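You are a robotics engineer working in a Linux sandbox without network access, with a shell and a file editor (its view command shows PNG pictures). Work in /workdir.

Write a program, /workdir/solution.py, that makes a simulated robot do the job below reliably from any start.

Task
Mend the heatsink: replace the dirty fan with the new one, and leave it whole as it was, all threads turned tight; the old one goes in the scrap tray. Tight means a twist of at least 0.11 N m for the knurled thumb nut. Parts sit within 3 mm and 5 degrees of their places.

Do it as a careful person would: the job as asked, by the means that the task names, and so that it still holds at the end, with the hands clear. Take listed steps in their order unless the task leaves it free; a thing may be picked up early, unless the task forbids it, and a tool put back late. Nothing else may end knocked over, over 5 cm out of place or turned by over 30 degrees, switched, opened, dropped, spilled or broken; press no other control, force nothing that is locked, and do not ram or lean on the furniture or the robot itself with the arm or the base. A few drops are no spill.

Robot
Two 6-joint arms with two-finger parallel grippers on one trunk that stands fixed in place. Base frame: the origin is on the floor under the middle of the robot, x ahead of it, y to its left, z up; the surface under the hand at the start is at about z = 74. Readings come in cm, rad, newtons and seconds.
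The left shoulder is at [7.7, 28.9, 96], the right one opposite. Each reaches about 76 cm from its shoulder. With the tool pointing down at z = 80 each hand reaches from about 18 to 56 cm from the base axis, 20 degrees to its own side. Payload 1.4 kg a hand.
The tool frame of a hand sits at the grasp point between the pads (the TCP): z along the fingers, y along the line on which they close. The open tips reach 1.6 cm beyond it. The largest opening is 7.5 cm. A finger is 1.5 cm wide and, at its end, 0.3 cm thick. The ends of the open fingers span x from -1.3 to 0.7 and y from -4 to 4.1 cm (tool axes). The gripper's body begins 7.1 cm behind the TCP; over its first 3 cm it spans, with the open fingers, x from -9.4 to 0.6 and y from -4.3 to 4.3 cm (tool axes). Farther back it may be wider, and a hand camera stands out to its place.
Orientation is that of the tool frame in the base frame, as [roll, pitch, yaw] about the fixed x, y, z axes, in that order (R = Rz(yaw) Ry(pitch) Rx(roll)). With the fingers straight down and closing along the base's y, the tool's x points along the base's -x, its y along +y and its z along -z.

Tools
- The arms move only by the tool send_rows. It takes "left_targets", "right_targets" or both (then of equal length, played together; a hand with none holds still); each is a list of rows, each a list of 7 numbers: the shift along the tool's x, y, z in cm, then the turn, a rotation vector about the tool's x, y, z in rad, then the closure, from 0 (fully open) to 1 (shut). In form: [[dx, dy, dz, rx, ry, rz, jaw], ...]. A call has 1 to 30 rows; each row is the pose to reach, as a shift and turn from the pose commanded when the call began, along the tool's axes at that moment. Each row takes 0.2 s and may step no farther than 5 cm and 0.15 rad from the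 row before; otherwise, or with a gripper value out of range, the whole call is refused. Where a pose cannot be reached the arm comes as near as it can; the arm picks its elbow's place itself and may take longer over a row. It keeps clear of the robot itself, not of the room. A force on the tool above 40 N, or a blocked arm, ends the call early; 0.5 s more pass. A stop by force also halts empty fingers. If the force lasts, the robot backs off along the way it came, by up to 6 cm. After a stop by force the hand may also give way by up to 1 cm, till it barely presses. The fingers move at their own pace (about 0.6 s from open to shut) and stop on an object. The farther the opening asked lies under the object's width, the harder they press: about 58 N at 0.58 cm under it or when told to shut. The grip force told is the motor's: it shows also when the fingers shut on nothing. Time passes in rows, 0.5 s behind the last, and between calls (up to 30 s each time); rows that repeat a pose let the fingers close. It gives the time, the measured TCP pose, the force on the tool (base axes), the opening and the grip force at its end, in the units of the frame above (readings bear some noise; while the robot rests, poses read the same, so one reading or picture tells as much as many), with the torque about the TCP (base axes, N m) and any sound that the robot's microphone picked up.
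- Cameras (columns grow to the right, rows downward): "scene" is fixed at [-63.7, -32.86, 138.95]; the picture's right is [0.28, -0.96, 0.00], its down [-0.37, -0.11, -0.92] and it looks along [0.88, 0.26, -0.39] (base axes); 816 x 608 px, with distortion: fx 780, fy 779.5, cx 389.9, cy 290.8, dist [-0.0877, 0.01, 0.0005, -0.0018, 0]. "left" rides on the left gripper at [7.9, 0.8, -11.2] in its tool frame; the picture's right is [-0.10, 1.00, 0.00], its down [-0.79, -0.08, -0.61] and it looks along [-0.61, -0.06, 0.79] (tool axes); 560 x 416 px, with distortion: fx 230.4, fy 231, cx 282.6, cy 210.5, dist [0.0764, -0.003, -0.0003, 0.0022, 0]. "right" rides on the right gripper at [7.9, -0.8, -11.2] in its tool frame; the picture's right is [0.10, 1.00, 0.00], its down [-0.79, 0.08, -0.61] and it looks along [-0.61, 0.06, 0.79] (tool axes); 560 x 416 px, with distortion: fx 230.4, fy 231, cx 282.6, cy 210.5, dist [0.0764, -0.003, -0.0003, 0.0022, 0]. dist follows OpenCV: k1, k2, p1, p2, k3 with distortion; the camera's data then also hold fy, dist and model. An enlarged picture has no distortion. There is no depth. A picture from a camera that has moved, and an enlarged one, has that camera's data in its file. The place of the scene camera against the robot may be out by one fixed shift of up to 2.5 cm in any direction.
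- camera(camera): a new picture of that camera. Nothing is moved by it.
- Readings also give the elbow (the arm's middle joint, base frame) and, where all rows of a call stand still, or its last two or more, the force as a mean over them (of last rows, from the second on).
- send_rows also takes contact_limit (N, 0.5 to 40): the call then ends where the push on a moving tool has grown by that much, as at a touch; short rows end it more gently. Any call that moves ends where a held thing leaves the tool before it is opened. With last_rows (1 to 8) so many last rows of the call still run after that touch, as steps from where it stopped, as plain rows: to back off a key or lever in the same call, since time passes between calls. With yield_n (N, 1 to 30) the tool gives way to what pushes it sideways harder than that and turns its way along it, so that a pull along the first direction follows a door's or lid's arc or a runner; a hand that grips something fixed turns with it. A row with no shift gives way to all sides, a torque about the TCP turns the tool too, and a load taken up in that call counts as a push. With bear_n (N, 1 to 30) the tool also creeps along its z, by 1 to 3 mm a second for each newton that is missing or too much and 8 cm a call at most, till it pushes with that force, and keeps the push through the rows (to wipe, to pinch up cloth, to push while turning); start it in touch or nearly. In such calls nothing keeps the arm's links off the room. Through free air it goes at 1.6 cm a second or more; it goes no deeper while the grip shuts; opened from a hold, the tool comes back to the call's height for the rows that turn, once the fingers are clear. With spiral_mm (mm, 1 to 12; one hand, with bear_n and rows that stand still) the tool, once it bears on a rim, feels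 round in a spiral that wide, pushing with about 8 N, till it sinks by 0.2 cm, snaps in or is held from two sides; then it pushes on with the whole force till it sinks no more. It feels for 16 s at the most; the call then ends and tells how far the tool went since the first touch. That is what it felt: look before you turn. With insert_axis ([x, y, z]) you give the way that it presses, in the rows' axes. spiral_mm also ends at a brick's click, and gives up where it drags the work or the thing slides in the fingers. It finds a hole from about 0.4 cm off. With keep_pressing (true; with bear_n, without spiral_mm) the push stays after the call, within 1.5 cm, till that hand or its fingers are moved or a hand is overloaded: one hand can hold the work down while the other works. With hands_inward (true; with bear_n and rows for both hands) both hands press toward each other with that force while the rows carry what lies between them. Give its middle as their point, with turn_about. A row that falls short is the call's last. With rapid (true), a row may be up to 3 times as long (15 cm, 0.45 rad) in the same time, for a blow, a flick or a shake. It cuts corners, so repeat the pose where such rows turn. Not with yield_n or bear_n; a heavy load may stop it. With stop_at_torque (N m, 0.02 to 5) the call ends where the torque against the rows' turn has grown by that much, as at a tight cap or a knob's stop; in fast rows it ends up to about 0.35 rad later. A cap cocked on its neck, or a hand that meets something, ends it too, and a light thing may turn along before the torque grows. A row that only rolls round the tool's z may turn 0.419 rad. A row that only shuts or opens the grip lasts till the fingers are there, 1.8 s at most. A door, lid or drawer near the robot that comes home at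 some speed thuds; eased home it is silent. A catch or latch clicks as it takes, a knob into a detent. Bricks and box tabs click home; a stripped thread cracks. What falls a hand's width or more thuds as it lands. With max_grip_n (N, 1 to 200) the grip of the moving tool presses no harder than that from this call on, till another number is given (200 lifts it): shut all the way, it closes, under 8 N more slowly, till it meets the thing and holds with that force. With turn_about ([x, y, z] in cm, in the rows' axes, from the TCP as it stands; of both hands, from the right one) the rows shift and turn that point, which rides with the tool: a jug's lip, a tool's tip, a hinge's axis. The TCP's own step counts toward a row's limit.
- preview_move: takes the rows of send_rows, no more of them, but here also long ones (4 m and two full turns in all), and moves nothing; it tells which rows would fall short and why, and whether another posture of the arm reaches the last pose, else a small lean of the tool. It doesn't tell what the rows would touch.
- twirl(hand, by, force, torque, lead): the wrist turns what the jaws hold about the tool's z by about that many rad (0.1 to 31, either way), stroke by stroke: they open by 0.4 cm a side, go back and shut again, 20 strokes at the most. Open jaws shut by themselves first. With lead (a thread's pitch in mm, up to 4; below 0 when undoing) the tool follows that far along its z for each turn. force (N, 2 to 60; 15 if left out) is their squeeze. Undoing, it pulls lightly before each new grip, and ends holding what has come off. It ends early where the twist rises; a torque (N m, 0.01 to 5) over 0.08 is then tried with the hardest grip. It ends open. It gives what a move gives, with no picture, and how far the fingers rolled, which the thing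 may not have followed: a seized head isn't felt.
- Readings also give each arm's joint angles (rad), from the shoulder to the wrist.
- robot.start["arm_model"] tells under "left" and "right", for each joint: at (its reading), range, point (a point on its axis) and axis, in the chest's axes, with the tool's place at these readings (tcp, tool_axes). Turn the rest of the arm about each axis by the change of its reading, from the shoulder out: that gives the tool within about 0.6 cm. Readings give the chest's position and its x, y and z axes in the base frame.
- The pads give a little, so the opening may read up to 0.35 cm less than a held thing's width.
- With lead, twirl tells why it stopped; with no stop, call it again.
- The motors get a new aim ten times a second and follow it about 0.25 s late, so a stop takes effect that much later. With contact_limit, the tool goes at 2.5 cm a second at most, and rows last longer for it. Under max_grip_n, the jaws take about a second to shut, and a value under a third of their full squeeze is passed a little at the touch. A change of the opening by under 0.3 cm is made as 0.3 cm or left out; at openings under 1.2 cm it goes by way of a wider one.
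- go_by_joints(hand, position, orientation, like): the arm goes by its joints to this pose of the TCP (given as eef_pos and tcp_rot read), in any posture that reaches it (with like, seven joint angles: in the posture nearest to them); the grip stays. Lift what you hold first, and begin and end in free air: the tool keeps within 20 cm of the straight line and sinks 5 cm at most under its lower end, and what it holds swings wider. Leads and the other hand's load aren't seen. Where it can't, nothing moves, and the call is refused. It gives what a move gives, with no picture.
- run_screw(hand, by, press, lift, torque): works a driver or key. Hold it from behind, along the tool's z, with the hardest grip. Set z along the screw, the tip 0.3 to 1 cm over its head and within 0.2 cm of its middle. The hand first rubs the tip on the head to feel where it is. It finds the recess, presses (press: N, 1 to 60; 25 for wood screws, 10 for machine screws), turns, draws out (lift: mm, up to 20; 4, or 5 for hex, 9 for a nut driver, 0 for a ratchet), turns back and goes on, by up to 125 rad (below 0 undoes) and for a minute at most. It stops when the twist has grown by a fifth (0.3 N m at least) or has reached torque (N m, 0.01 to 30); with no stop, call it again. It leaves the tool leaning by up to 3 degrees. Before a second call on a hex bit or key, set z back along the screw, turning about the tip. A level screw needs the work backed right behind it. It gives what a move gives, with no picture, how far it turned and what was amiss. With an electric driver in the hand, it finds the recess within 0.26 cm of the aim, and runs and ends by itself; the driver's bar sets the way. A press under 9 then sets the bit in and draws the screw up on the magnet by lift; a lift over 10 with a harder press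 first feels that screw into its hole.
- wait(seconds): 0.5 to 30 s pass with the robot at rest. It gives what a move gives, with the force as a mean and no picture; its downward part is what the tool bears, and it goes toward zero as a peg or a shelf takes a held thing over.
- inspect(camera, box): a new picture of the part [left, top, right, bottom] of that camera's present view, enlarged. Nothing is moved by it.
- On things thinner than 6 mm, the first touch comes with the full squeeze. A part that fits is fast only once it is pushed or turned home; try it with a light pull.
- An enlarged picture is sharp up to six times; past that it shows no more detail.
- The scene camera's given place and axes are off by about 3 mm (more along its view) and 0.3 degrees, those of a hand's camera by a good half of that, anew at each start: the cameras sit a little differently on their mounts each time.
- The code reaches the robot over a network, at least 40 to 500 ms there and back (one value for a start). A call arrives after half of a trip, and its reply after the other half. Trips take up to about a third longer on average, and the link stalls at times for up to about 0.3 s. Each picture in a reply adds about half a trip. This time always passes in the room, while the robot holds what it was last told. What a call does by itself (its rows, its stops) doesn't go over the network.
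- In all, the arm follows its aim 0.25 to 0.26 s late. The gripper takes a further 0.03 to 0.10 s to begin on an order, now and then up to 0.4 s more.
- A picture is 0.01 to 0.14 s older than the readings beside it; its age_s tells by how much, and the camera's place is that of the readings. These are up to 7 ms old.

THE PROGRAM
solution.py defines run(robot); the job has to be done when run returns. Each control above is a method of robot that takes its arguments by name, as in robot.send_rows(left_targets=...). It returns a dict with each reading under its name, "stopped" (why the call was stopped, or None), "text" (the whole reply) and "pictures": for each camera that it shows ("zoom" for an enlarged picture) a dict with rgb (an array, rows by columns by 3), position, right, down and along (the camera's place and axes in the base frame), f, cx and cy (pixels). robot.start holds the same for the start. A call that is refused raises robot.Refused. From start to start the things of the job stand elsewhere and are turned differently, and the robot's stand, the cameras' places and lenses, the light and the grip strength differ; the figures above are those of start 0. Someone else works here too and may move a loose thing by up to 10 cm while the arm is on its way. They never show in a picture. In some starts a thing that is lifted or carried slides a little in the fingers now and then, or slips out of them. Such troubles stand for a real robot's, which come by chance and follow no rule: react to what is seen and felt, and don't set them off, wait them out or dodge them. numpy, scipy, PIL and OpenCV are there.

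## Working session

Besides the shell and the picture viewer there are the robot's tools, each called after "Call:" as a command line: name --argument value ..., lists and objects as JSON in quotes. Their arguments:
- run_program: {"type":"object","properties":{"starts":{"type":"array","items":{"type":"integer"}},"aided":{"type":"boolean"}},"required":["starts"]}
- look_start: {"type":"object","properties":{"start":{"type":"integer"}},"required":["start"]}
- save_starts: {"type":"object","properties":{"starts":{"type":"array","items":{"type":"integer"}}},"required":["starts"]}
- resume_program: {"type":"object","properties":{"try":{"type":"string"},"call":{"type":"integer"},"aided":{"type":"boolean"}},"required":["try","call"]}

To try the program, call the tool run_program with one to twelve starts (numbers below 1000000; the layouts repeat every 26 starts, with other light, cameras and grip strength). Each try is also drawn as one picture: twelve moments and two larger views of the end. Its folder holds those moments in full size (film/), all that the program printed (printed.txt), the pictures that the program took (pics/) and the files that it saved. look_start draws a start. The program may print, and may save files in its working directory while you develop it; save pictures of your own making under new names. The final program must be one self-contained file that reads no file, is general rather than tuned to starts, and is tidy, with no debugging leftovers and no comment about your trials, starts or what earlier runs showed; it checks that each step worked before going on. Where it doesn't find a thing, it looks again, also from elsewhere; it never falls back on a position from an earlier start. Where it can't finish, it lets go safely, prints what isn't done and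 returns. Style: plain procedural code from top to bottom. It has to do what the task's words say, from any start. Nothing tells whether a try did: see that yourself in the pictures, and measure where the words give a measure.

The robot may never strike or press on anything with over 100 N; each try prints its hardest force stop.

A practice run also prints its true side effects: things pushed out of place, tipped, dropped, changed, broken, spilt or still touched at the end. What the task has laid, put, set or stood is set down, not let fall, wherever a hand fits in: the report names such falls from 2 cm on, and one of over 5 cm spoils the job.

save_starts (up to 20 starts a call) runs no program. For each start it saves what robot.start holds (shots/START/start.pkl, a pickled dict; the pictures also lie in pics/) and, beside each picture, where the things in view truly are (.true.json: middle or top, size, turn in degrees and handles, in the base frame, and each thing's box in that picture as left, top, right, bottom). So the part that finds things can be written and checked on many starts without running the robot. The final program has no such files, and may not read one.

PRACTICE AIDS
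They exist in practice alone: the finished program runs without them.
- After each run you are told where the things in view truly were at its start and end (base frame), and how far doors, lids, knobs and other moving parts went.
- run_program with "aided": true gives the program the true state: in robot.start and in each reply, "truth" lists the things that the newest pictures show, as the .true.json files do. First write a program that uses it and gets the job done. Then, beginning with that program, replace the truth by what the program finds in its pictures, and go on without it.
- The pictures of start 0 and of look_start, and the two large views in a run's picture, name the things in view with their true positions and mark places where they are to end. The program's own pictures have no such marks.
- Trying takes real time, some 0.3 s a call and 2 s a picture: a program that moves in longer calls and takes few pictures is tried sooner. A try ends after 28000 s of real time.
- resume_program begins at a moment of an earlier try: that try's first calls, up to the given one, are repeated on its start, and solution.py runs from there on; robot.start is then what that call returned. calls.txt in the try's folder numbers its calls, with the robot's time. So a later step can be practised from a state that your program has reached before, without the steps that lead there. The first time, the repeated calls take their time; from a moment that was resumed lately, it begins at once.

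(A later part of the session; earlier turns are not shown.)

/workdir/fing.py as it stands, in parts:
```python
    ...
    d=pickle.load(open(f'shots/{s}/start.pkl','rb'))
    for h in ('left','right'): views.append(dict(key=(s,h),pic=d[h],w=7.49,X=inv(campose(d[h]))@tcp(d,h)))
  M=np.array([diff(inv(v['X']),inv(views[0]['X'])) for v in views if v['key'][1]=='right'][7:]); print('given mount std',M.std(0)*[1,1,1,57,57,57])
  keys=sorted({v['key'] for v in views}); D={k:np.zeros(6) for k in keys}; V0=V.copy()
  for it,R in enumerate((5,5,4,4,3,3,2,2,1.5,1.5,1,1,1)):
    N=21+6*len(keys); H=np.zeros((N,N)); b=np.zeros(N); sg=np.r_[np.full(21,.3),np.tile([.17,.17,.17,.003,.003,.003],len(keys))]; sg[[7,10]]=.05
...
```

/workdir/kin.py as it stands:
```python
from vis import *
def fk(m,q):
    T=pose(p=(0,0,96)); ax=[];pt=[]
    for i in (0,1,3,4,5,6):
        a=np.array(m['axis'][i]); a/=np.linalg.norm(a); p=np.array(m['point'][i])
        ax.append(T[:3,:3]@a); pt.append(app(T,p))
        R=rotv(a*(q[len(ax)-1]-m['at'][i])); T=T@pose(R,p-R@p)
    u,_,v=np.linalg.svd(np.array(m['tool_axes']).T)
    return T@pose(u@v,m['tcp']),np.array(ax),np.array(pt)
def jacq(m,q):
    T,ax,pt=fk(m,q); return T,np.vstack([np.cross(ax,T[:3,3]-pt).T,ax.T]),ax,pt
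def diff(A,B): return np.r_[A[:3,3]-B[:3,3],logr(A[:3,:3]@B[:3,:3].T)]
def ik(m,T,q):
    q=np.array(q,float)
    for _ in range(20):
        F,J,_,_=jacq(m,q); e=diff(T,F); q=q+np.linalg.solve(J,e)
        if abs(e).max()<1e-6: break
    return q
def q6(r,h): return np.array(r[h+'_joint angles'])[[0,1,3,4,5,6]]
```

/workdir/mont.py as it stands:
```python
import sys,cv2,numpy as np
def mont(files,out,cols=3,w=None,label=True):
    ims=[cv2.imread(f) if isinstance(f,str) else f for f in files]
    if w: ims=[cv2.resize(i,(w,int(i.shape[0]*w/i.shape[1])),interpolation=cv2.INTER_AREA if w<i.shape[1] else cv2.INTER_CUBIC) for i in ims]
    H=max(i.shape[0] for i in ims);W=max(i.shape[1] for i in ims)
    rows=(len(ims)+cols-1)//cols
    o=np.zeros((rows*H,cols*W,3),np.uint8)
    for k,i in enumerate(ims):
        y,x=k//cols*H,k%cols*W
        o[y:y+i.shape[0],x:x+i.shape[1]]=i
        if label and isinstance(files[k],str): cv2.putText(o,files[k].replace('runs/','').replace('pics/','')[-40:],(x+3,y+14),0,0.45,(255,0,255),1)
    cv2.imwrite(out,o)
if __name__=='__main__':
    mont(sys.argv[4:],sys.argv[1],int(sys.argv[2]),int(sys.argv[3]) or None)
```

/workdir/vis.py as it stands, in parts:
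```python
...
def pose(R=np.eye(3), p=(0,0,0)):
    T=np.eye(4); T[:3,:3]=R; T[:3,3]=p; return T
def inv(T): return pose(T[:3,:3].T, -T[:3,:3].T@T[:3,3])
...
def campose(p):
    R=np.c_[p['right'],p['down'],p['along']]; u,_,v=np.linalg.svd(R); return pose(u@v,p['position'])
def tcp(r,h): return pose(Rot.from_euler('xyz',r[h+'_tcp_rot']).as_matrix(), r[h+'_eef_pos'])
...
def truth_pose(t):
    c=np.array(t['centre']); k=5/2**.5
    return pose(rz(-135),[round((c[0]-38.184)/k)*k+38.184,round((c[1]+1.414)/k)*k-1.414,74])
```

View /workdir/m1.png

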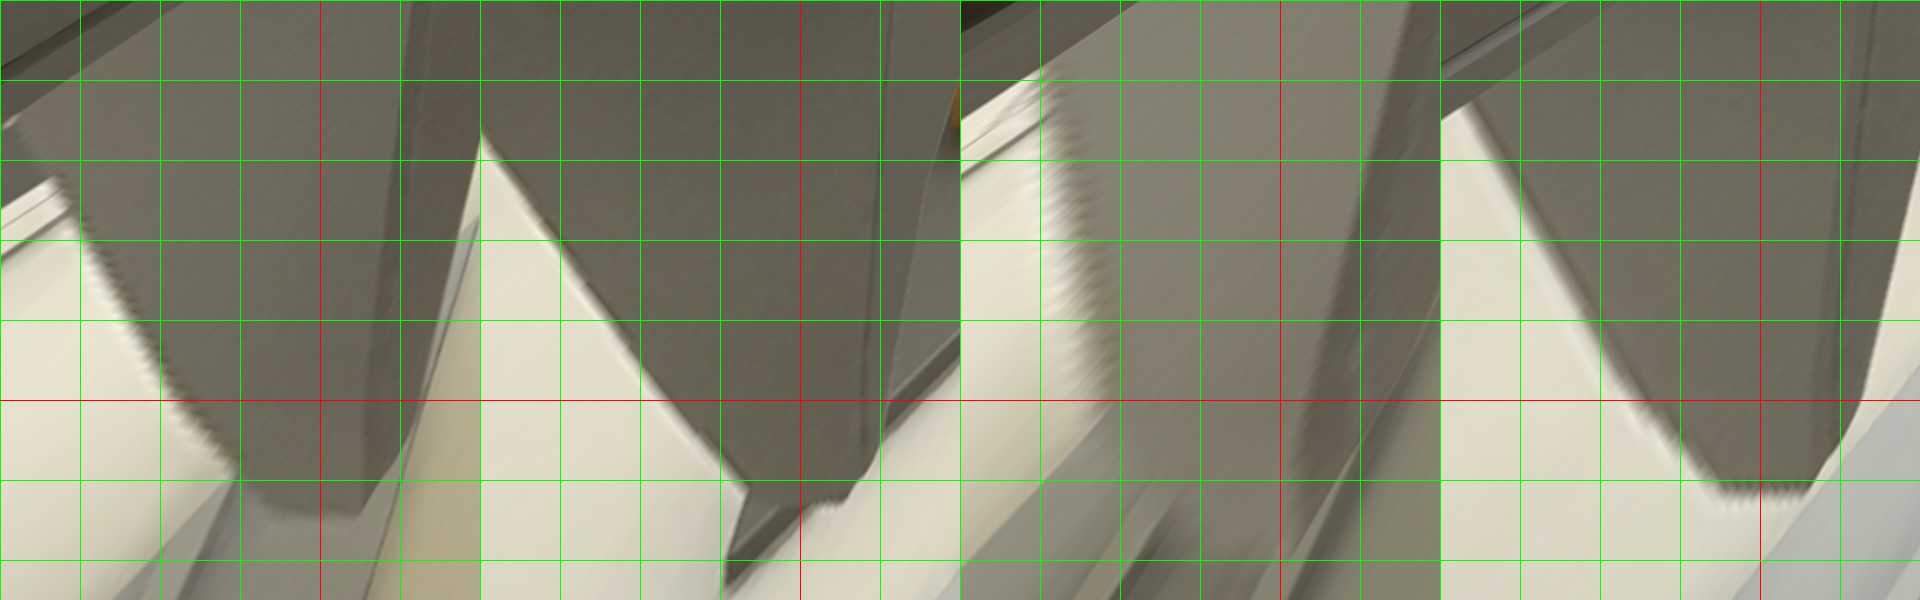

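```bash
cd /workdir; sed -i "s/pic=d\[h\],w=7.49,X=inv(campose(d\[h\]))/pic=d['pictures'][h],w=7.49,X=inv(campose(d['pictures'][h]))/" fing.py; python3 fing.py && python3 -c "
import cv2; i=cv2.imread('m1.png'); cv2.imwrite('m1.png',cv2.resize(i,None,fx=.8,fy=.8,interpolation=cv2.INTER_AREA))"
```

```text
given mount std [0.034 0.032 0.012 0.055 0.053 0.064]
0.2495549326261186 0.47967806841046273
array([[-4.065,  0.139, -2.593],
       [-1.676, -0.019,  0.083],
       [-0.366, -0.057,  1.314],
       [ 0.58 , -0.043,  1.37 ],
       [ 0.764,  0.13 ,  1.534],
       [ 0.719,  0.742, -1.643],
       [ 1.219,  2.366, -2.82 ]])
left [ 0.014 -0.001  0.008 -0.013  0.005  0.023] [0.183 0.111 0.214 0.046 0.019 0.043]
right [-0.01   0.003 -0.02  -0.009 -0.004 -0.007] [0.147 0.107 0.222 0.07  0.022 0.039]
(3, 'right') [-0.011  0.195  0.036 -0.006  0.001  0.   ]
(29, 'right') [ 0.191 -0.021 -0.256  0.001  0.    -0.001]
(10, 'left') [-0.112  0.011  0.01   0.001  0.    -0.   ]
```

View /workdir/m1.png

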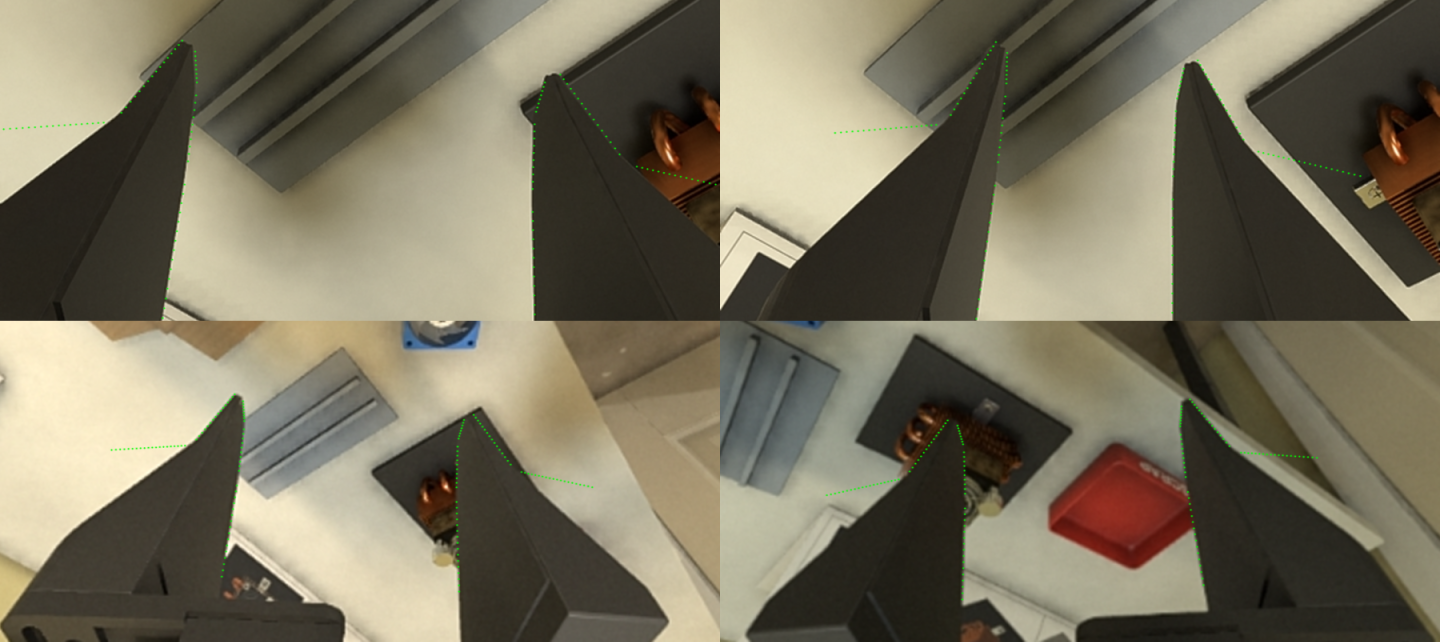

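```bash
cd /workdir; sed -i "s/^V=np.array.*/V=np.array([[-4.06,.14,-2.6],[-1.68,0,0.08],[-.45,0,1.45],[.58,0,1.45],[.65,.17,1.5],[.7,.72,-1.6],[.75,2.2,-4.6]])/; s/enumerate((5,5,4,4,3,3/enumerate((6,6,5,5,4,4,4,3,3,3,2,2/" fing.py; python3 fing.py && python3 -c "
import cv2; i=cv2.imread('m1.png'); cv2.imwrite('m1.png',cv2.resize(i,None,fx=.8,fy=.8,interpolation=cv2.INTER_AREA))"
```

```text
given mount std [0.034 0.032 0.012 0.055 0.053 0.064]
0.2063544058308262 0.6783702213279678
array([[-4.005,  0.118, -2.648],
       [-1.639, -0.029,  0.071],
       [-0.369, -0.059,  1.304],
       [ 0.616, -0.031,  1.401],
       [ 0.776,  0.115,  1.49 ],
       [ 0.771,  0.644, -1.435],
       [ 0.788,  1.99 , -4.686]])
left [ 0.002 -0.001  0.005  0.045  0.011  0.005] [0.195 0.115 0.213 0.085 0.044 0.05 ]
right [ 0.003  0.    -0.006 -0.068 -0.011  0.017] [0.146 0.107 0.219 0.098 0.071 0.054]
(3, 'right') [ 0.003  0.194  0.039 -0.007  0.003  0.002]
(29, 'right') [ 0.201 -0.025 -0.237  0.001  0.    -0.001]
(10, 'left') [-0.1    0.014  0.029  0.004  0.    -0.001]
```

View /workdir/m1.png

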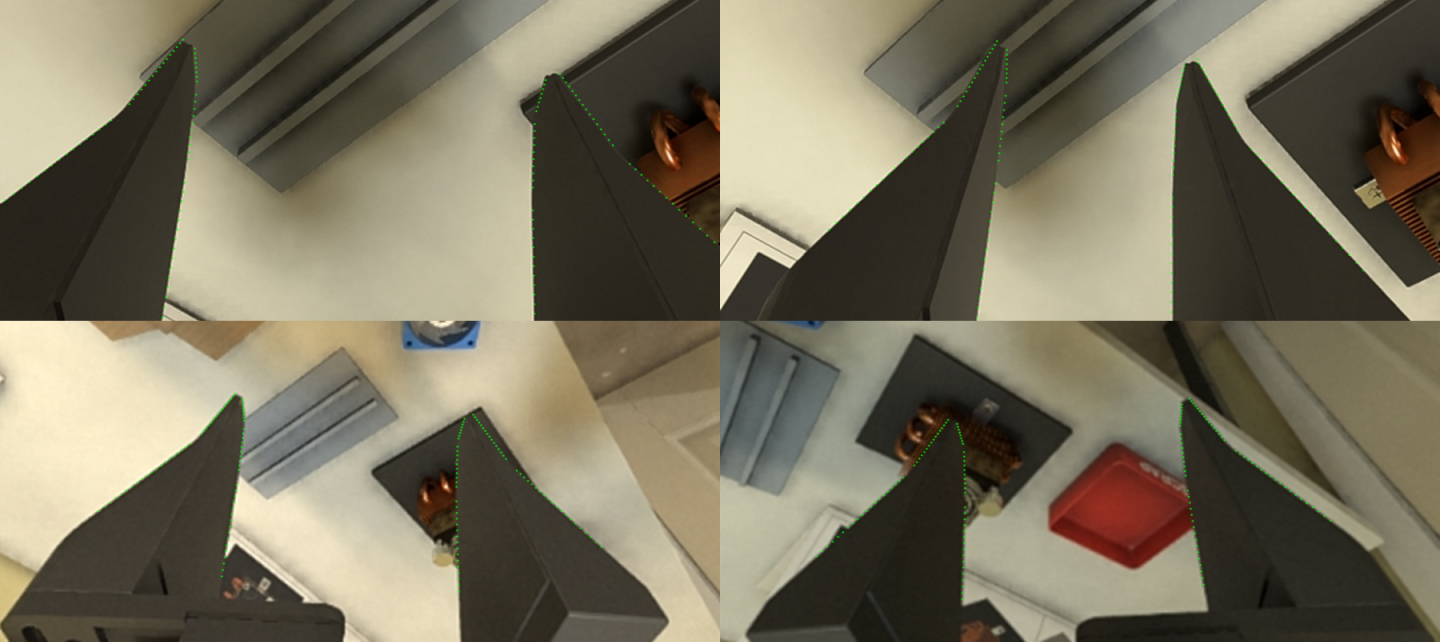

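```bash
cd /workdir; cat > cv1.py <<'E'
from kin import *
import pickle
np.set_printoptions(precision=2,suppress=True,linewidth=200)
G,V=pickle.load(open('ba1.pkl','rb'))
MOUNT={3:[0,.194,.039],29:[.2,-.025,-.237],10:[-.1,.014,.029]}
def feats(m,q,a):
    T,J,ax,pt=jacq(m,q); p=T[:3,3]-[42,0,80]; d=np.radians
    lever=np.cross(pt[5]-pt,[0,0,-1.]); lever=(lever*ax).sum(1)
    W=np.eye(6); W[:3,3:]=np.cross(np.eye(3),p).T
    B=np.zeros((6,6)); B[:3,:3]=T[:3,:3]; B[3:,3:]=T[:3,:3]
    return np.c_[J*d(2),J*(q-[.5,.7,1.2,1.3,1.57,0])*d(a[0]),J*lever*d(a[1]),W*[.8,.8,.8,d(a[2]),d(a[2]),d(1)],B*[.05,.05,.05,d(a[3]),d(a[3]),d(a[3])]],J
for a in ([.5,.03,.5,.3,0],[.2,.03,.5,.3,0],[.2,.1,.5,.3,0],[.5,.1,.5,.3,0],[.2,.1,.2,.3,0],[.2,.1,1,.3,0],[.2,.1,.5,.3,.14],[.2,.03,.5,.3,.14]):
  for n in (1,4,25):
    errs=[]
    for s in (3,29,10):
        L=pickle.load(open(f'runs/005_start{s}/log.pkl','rb')) if s not in globals().setdefault('LL',{}) else LL[s]; LL[s]=L; h=L[1]['hand']; m=L[0]['arm_model'][h]
        H=truth_pose([t for t in L[0]['truth'] if t['name']=='copper heatsink'][0]); D=[]
        for v in V:
            if v['s']!=s or v['q']['frac']<.88: continue
            e=L[v['i']+1]; pic=e['zoom']['pictures']['zoom']; Tr=tcp(e['wait'],h); q=ik(m,Tr,q6(e['wait'],h)); qc=ik(m,pose(e['cmd'][1],e['cmd'][0]),q)
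            Tt=H@inv(v['T'])@inv(campose(pic))@Tr@pose(p=MOUNT[s]); F,J=feats(m,q,a)
            D.append((F,diff(Tt,Tr)+J[:,0]*np.radians(a[4])*np.tanh(np.degrees(qc-q)[0]/.1),np.diag([.03,.03,.02,.0015,.0015,.001])**2+np.outer(J[:,0],J[:,0])*np.radians(.13 if a[4]==0 else .05)**2))
        rng=np.random.default_rng(0)
        for rep in range(10):
            p=rng.permutation(len(D)); A=np.eye(30); b=np.zeros(30)
            for i in p[:n]: F,y,C=D[i]; A+=F.T@np.linalg.solve(C,F); b+=F.T@np.linalg.solve(C,y)
            w=np.linalg.solve(A,b); errs+=[D[i][1]-D[i][0]@w for i in p[n:]]
    print(a,n,np.sqrt((np.array(errs)**2).mean(0))*[10,10,10,57,57,57])
E
python3 cv1.py; python3 - <<'E'
import pickle
L=pickle.load(open('/workdir/runs/007_start3/log.pkl','rb'))
for e in L['steps'][60:70]: print(e['r']['stopped'], '|', [l for l in e['r']['text'].split('\n') if not l.startswith(('left','chest','right','clock'))], e['r']['right_eef_pos'], e['G'][:3,3].round(2), e['r']['right_wrist_force'])
E
```

```text
[0.5, 0.03, 0.5, 0.3, 0] 1 [1.68 1.41 0.76 0.29 0.26 0.19]
[0.5, 0.03, 0.5, 0.3, 0] 4 [0.98 1.04 0.47 0.22 0.18 0.19]
[0.5, 0.03, 0.5, 0.3, 0] 25 [0.38 0.72 0.24 0.1  0.1  0.12]
[0.2, 0.03, 0.5, 0.3, 0] 1 [1.69 1.42 0.76 0.29 0.26 0.17]
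[0.2, 0.03, 0.5, 0.3, 0] 4 [0.97 1.03 0.47 0.23 0.18 0.17]
[0.2, 0.03, 0.5, 0.3, 0] 25 [0.39 0.73 0.24 0.11 0.1  0.12]
[0.2, 0.1, 0.5, 0.3, 0] 1 [1.67 1.43 0.92 0.28 0.26 0.17]
[0.2, 0.1, 0.5, 0.3, 0] 4 [0.96 1.   0.45 0.23 0.17 0.17]
[0.2, 0.1, 0.5, 0.3, 0] 25 [0.38 0.72 0.25 0.11 0.09 0.12]
[0.5, 0.1, 0.5, 0.3, 0] 1 [1.66 1.42 0.92 0.28 0.26 0.19]
[0.5, 0.1, 0.5, 0.3, 0] 4 [0.97 1.02 0.46 0.23 0.17 0.2 ]
[0.5, 0.1, 0.5, 0.3, 0] 25 [0.37 0.71 0.25 0.11 0.09 0.12]
[0.2, 0.1, 0.2, 0.3, 0] 1 [1.66 1.44 0.95 0.28 0.26 0.17]
[0.2, 0.1, 0.2, 0.3, 0] 4 [0.97 1.02 0.5  0.26 0.17 0.17]
[0.2, 0.1, 0.2, 0.3, 0] 25 [0.38 0.72 0.24 0.12 0.09 0.12]
[0.2, 0.1, 1, 0.3, 0] 1 [1.7  1.41 0.89 0.3  0.26 0.17]
[0.2, 0.1, 1, 0.3, 0] 4 [0.95 0.98 0.47 0.22 0.17 0.17]
[0.2, 0.1, 1, 0.3, 0] 25 [0.38 0.72 0.25 0.11 0.09 0.12]
[0.2, 0.1, 0.5, 0.3, 0.14] 1 [1.52 1.14 0.92 0.28 0.26 0.1 ]
[0.2, 0.1, 0.5, 0.3, 0.14] 4 [0.75 0.66 0.44 0.23 0.17 0.1 ]
[0.2, 0.1, 0.5, 0.3, 0.14] 25 [0.27 0.35 0.25 0.11 0.09 0.06]
[0.2, 0.03, 0.5, 0.3, 0.14] 1 [1.54 1.12 0.76 0.29 0.26 0.1 ]
[0.2, 0.03, 0.5, 0.3, 0.14] 4 [0.78 0.7  0.46 0.23 0.18 0.1 ]
[0.2, 0.03, 0.5, 0.3, 0.14] 25 [0.29 0.35 0.24 0.11 0.1  0.06]
stopped in row 2 (right hand): the force on the tool changed by as much as was asked; the commanded pose now lies on the row's line, as far along as the tool got | ["stopped in row 2 (right hand): the force on the tool changed by as much as was asked; the commanded pose now lies on the row's line, as far along as the tool got"] [41.69, -5.0, 90.28] [41.86 -5.05 88.86] [0.4, -0.2, -1.3]
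stopped in row 3 (right hand): the force on the tool changed by as much as was asked; the commanded pose now lies on the row's line, as far along as the tool got | ["stopped in row 3 (right hand): the force on the tool changed by as much as was asked; the commanded pose now lies on the row's line, as far along as the tool got"] [41.79, -4.88, 92.71] [41.79 -4.86 88.87] [-5.5, -3.4, -2.2]
stopped in row 3 (right hand): the force on the tool changed by as much as was asked; the commanded pose now lies on the row's line, as far along as the tool got | ["stopped in row 3 (right hand): the force on the tool changed by as much as was asked; the commanded pose now lies on the row's line, as far along as the tool got"] [41.62, -4.91, 92.55] [41.68 -4.79 89.02] [2.9, 1.0, 0.5]
None | [] [41.51, -5.2, 91.28] [41.75 -5.07 89.01] [7.3, 6.0, 2.0]
stopped in row 4 (right hand): the force on the tool changed by as much as was asked; the commanded pose now lies on the row's line, as far along as the tool got | ["stopped in row 4 (right hand): the force on the tool changed by as much as was asked; the commanded pose now lies on the row's line, as far along as the tool got"] [41.61, -5.24, 93.5] [41.73 -5.11 89.19] [7.0, 5.3, 2.5]
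stopped in row 3 (right hand): the force on the tool changed by as much as was asked; the commanded pose now lies on the row's line, as far along as the tool got | ["stopped in row 3 (right hand): the force on the tool changed by as much as was asked; the commanded pose now lies on the row's line, as far along as the tool got"] [41.39, -5.19, 93.64] [41.75 -5.15 89.11] [-0.6, -0.2, 0.1]
stopped in row 2 (right hand): the force on the tool changed by as much as was asked; the commanded pose now lies on the row's line, as far along as the tool got | ["stopped in row 2 (right hand): the force on the tool changed by as much as was asked; the commanded pose now lies on the row's line, as far along as the tool got"] [41.44, -5.21, 93.51] [41.91 -4.91 88.93] [-0.3, -0.9, -0.6]
stopped in row 2 (right hand): the force on the tool changed by as much as was asked; the commanded pose now lies on the row's line, as far along as the tool got | ["stopped in row 2 (right hand): the force on the tool changed by as much as was asked; the commanded pose now lies on the row's line, as far along as the tool got"] [41.22, -5.4, 93.97] [41.59 -4.88 88.88] [-0.3, -0.6, -1.2]
stopped in row 2 (right hand): the force on the tool changed by as much as was asked; the commanded pose now lies on the row's line, as far along as the tool got | ["stopped in row 2 (right hand): the force on the tool changed by as much as was asked; the commanded pose now lies on the row's line, as far along as the tool got"] [41.09, -5.45, 94.02] [41.75 -4.91 89.18] [-1.0, -0.9, -0.7]
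stopped in row 3 (right hand): the force on the tool changed by as much as was asked; the commanded pose now lies on the row's line, as far along as the tool got | ["stopped in row 3 (right hand): the force on the tool changed by as much as was asked; the commanded pose now lies on the row's line, as far along as the tool got"] [40.84, -5.59, 94.25] [41.55 -4.95 89.1 ] [1.2, 0.9, 1.6]
```

```bash
cd /workdir; ls; cat mk.sh; cat vis.py; cat kin.py; cat head.py
```

```text
an6.py
an7.py
an8.py
ba1.pkl
ba1.py
cal1.py
cal10.pkl
cal2.py
cal29.pkl
cal3.pkl
cal3.py
cv1.py
exp.py
fing.py
head.py
kin.py
look1.py
m1.png
m2.png
mk.sh
mont.py
pics
plot.py
runs
shots
solution.py
start0
summ.py
summ2.py
vis.py
(cat vis.py; grep -v "^from vis" kin.py; cat head.py exp.py) > solution.py
import numpy as np, cv2
from scipy.spatial.transform import Rotation as Rot

def pose(R=np.eye(3), p=(0,0,0)):
    T=np.eye(4); T[:3,:3]=R; T[:3,3]=p; return T
def inv(T): return pose(T[:3,:3].T, -T[:3,:3].T@T[:3,3])
def rz(d): return Rot.from_euler('z',d,degrees=True).as_matrix()
def rotv(v): return Rot.from_rotvec(v).as_matrix()
def logr(R): return Rot.from_matrix(R).as_rotvec()
def app(T,X): return np.asarray(X)@T[:3,:3].T+T[:3,3]
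def campose(p):
    R=np.c_[p['right'],p['down'],p['along']]; u,_,v=np.linalg.svd(R); return pose(u@v,p['position'])
def tcp(r,h): return pose(Rot.from_euler('xyz',r[h+'_tcp_rot']).as_matrix(), r[h+'_eef_pos'])
def project(pic,X):
    z=np.maximum(X[...,2],0.5); x=X[...,0]/z; y=X[...,1]/z
    if 'dist' in pic:
        k1,k2,p1,p2,_=pic['dist']; r=x*x+y*y; k=1+k1*r+k2*r*r
        x,y=x*k+2*p1*x*y+p2*(r+2*x*x), y*k+p1*(r+2*y*y)+2*p2*x*y
    return np.stack([pic['cx']+pic['f']*x+OFF[0], pic['cy']+pic.get('fy',pic['f'])*y+OFF[1]],-1)
OFF=[-0.5,-0.5]
def samp(img,uv):
    return cv2.remap(img,uv[...,0].astype(np.float32),uv[...,1].astype(np.float32),cv2.INTER_LINEAR,borderMode=cv2.BORDER_REPLICATE)
def line(a,b,out,pol,n):
    a,b=np.array(a,float),np.array(b,float); s=(np.arange(n)[:,None]+.5)/n
    return np.c_[a+(b-a)*s, np.tile((b-a)/np.linalg.norm(b-a),(n,1)), np.tile(out,(n,1)), np.full(n,pol)]
def circle(c,r,pol,n):
    a=np.arange(n)*2*np.pi/n; o=np.c_[np.cos(a),np.sin(a),0*a]
    return np.c_[np.array(c)+r*o, -o[:,1],o[:,0],0*a, o, np.full(n,pol)]
def hidden(P,eye,boxes):
    h=np.zeros(len(P),bool); d=eye-P; d=np.where(abs(d)<1e-9,1e-9,d)
    for lo,hi in boxes:
        a=(np.array(lo)-P)/d; b=(np.array(hi)-P)/d
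        t0=np.minimum(a,b).max(1); t1=np.maximum(a,b).min(1)
        h|=(t1>np.maximum(t0,0.003))&(t0<1)
    return h
def image_edges(pic,T,E):
    uv=project(pic,app(T,E[:,:3])); t=project(pic,app(T,E[:,:3]+.01*E[:,3:6]))-uv; o=project(pic,app(T,E[:,:3]+.01*E[:,6:9]))-uv
    t/=np.linalg.norm(t,axis=1)[:,None]+1e-12; n=np.c_[-t[:,1],t[:,0]]; n*=np.where((n*o).sum(1)<0,-1,1)[:,None]
    h,w=pic['rgb'].shape[:2]
    ok=(uv[:,0]>3)&(uv[:,0]<w-4)&(uv[:,1]>3)&(uv[:,1]<h-4)&(app(T,E[:,:3])[:,2]>1)
    return uv,n,ok
def gray(pic): return pic['rgb'].astype(np.float32).mean(2)
def seek(img,uv,n,pol,R,thr):
    s=np.arange(-R-1,R+1.01,.5); t=np.c_[-n[:,1],n[:,0]]
    pr=sum(samp(img,uv[:,None]+n[:,None]*s[None,:,None]+k*t[:,None]) for k in (-1,0,1))/3
    g=(pr[:,2:]-pr[:,:-2]); s=s[1:-1]
    g=np.where(pol[:,None]==0,abs(g),g*pol[:,None])
    pk=(g[:,1:-1]>=g[:,:-2])&(g[:,1:-1]>g[:,2:])
    sc=np.where(pk,g[:,1:-1],0)*np.exp(-.5*(s[1:-1]/(R+.5))**2)
    i=sc.argmax(1)+1; k=np.arange(len(i)); a,b,c=g[k,i-1],g[k,i],g[k,i+1]
    d=s[i]+.25*(a-c)/np.minimum(a-2*b+c,-1e-6)
    return d,(sc.max(1)>0)&(b>thr),b
def nudge(T,x): return T@pose(rotv(x[3:]),x[:3])
def jac(pic,T,P,n):
    uv=project(pic,app(T,P))
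    return np.stack([((project(pic,app(nudge(T,e*1e-4),P))-uv)*n).sum(1)/1e-4 for e in np.eye(6)],1)
def coarse(pic,T,model,R,turns=(-6,-3,0,3,6),scales=(.95,1,1.05)):
    img=cv2.GaussianBlur(gray(pic),(0,0),2.5); gx,gy=cv2.Sobel(img,5,1,0)/8,cv2.Sobel(img,5,0,1)/8
    E=model(inv(T)[:3,3]); uv,n,ok=image_edges(pic,T,E); uv,n,E=uv[ok],n[ok],E[ok]
    s=np.arange(-R,R+1,3.); S=np.stack(np.meshgrid(s,s),-1).reshape(-1,1,2); c=uv.mean(0); best=(-1e9,)
    for a in turns:
        M=rz(a)[:2,:2]; m=n@M.T
        for k in scales:
            q=(uv-c)@M.T*k+c; g=samp(gx,q+S)*m[:,0]+samp(gy,q+S)*m[:,1]
            g=np.where(E[:,9]==0,abs(g),g*E[:,9]); sc=np.clip(g,-3,8).mean(1); i=sc.argmax()
            if sc[i]>best[0]: best=(sc[i],q+S[i])
    for _ in range(4):
        r=(best[1]-project(pic,app(T,E[:,:3]))).T.ravel()
        J=np.vstack([jac(pic,T,E[:,:3],np.tile(e,(len(E),1))) for e in np.eye(2)])
        T=nudge(T,np.linalg.solve(J.T@J+np.diag([10,10,10,1e5,1e5,1e3]),J.T@r))
    return T
def refine(pic,T,model,ranges=(10,7,5,3,2,2,1.5),thr=6,prior=(1,1,1,.1,.1,.1)):
    img=cv2.GaussianBlur(gray(pic),(0,0),.8); T0=T; W=np.diag(1/np.array(prior)**2)
    for R in ranges:
        E=model(inv(T)[:3,3]); uv,n,ok=image_edges(pic,T,E); uv,n,E=uv[ok],n[ok],E[ok]
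        d,ok,g=seek(img,uv,n,E[:,9],R,thr); J=jac(pic,T,E[:,:3],n)
        D=inv(T)@T0; x0=np.r_[D[:3,3],logr(D[:3,:3])]; x=np.zeros(6)
        for c in (R,R*.7,R*.5,R*.4):
            w=ok/(1+((d-J@x)/c*2)**2)**2
            H=(J.T*w)@J+W; x=np.linalg.solve(H,(J.T*w)@d+W@x0)
        T=nudge(T,x); r=d-J@x
    inl=ok&(abs(r)<.8)
    return T,dict(frac=inl.mean(),n=inl.sum(),rms=np.sqrt((r[inl]**2).mean()),H=H,E=E,inl=inl,q=uv+n*d[:,None],nrm=n,r=r)
def draw(pic,T,E,k=2,col=(0,255,0),o=None):
    if o is None: o=cv2.resize(pic['rgb'][:,:,::-1],None,fx=k,fy=k,interpolation=cv2.INTER_CUBIC)
    for u in project(pic,app(T,E[:,:3])):
        if abs(u).max()<5000: cv2.circle(o,tuple(int(v*16) for v in (u+.5)*k-.5),12,col,-1,cv2.LINE_AA,4)
    return o
def plate(eye,h=1.,a=8,b=6.5,z0=0.4):
    E=[]
    for o,t,d,l in (((1,0,0),(0,1,0),a,b),((-1,0,0),(0,1,0),a,b),((0,1,0),(1,0,0),b,a),((0,-1,0),(1,0,0),b,a)):
        o,t=np.array(o),np.array(t); c=o*d+[0,0,z0 if eye@o>d else h]
        E.append(line(c-t*(l-.4),c+t*(l-.4),o,1,50))
    E=np.vstack(E)
    return E[~hidden(E[:,:3],eye,[((-4.2,-4,1),(4.2,4,6)),((-3.5,-3.5,1),(3.5,3.5,11.3))])]
def truth_pose(t):
    c=np.array(t['centre']); k=5/2**.5
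    return pose(rz(-135),[round((c[0]-38.184)/k)*k+38.184,round((c[1]+1.414)/k)*k-1.414,74])
from vis import *
def fk(m,q):
    T=pose(p=(0,0,96)); ax=[];pt=[]
    for i in (0,1,3,4,5,6):
        a=np.array(m['axis'][i]); a/=np.linalg.norm(a); p=np.array(m['point'][i])
        ax.append(T[:3,:3]@a); pt.append(app(T,p))
        R=rotv(a*(q[len(ax)-1]-m['at'][i])); T=T@pose(R,p-R@p)
    u,_,v=np.linalg.svd(np.array(m['tool_axes']).T)
    return T@pose(u@v,m['tcp']),np.array(ax),np.array(pt)
def jacq(m,q):
    T,ax,pt=fk(m,q); return T,np.vstack([np.cross(ax,T[:3,3]-pt).T,ax.T]),ax,pt
def diff(A,B): return np.r_[A[:3,3]-B[:3,3],logr(A[:3,:3]@B[:3,:3].T)]
def ik(m,T,q):
    q=np.array(q,float)
    for _ in range(20):
        F,J,_,_=jacq(m,q); e=diff(T,F); q=q+np.linalg.solve(J,e)
        if abs(e).max()<1e-6: break
    return q
def q6(r,h): return np.array(r[h+'_joint angles'])[[0,1,3,4,5,6]]
import pickle
def down(yaw, tx=0, ty=0):
    return Rot.from_rotvec([tx,ty,0],degrees=True).as_matrix() @ rz(yaw) @ np.diag([-1., 1, -1])
def zoom_at(robot,hand,Tr,X,pts):
    p0=robot.start['pictures'][hand]
    uv=project(p0,app(inv(Tr@X),pts))
    return robot.inspect(camera=hand, box=[int(v) for v in (*np.maximum(uv.min(0),0), *np.minimum(uv.max(0),[560,416]))])
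def goto(robot,hand,T):
    return robot.go_by_joints(hand=hand,position=T[:3,3].tolist(),orientation=Rot.from_matrix(T[:3,:3]).as_euler('xyz').tolist())
def row(A,B,jaw):
    D=inv(A)@B; return [*map(float,D[:3,3]),*map(float,logr(D[:3,:3])),float(jaw)]
def cube(c,a,b=None,h=None): return np.array(c)+np.array([[x*a,y*(b or a),z*(h or a)] for x in(-1,1) for y in (-1,1) for z in (-1,1)])
```

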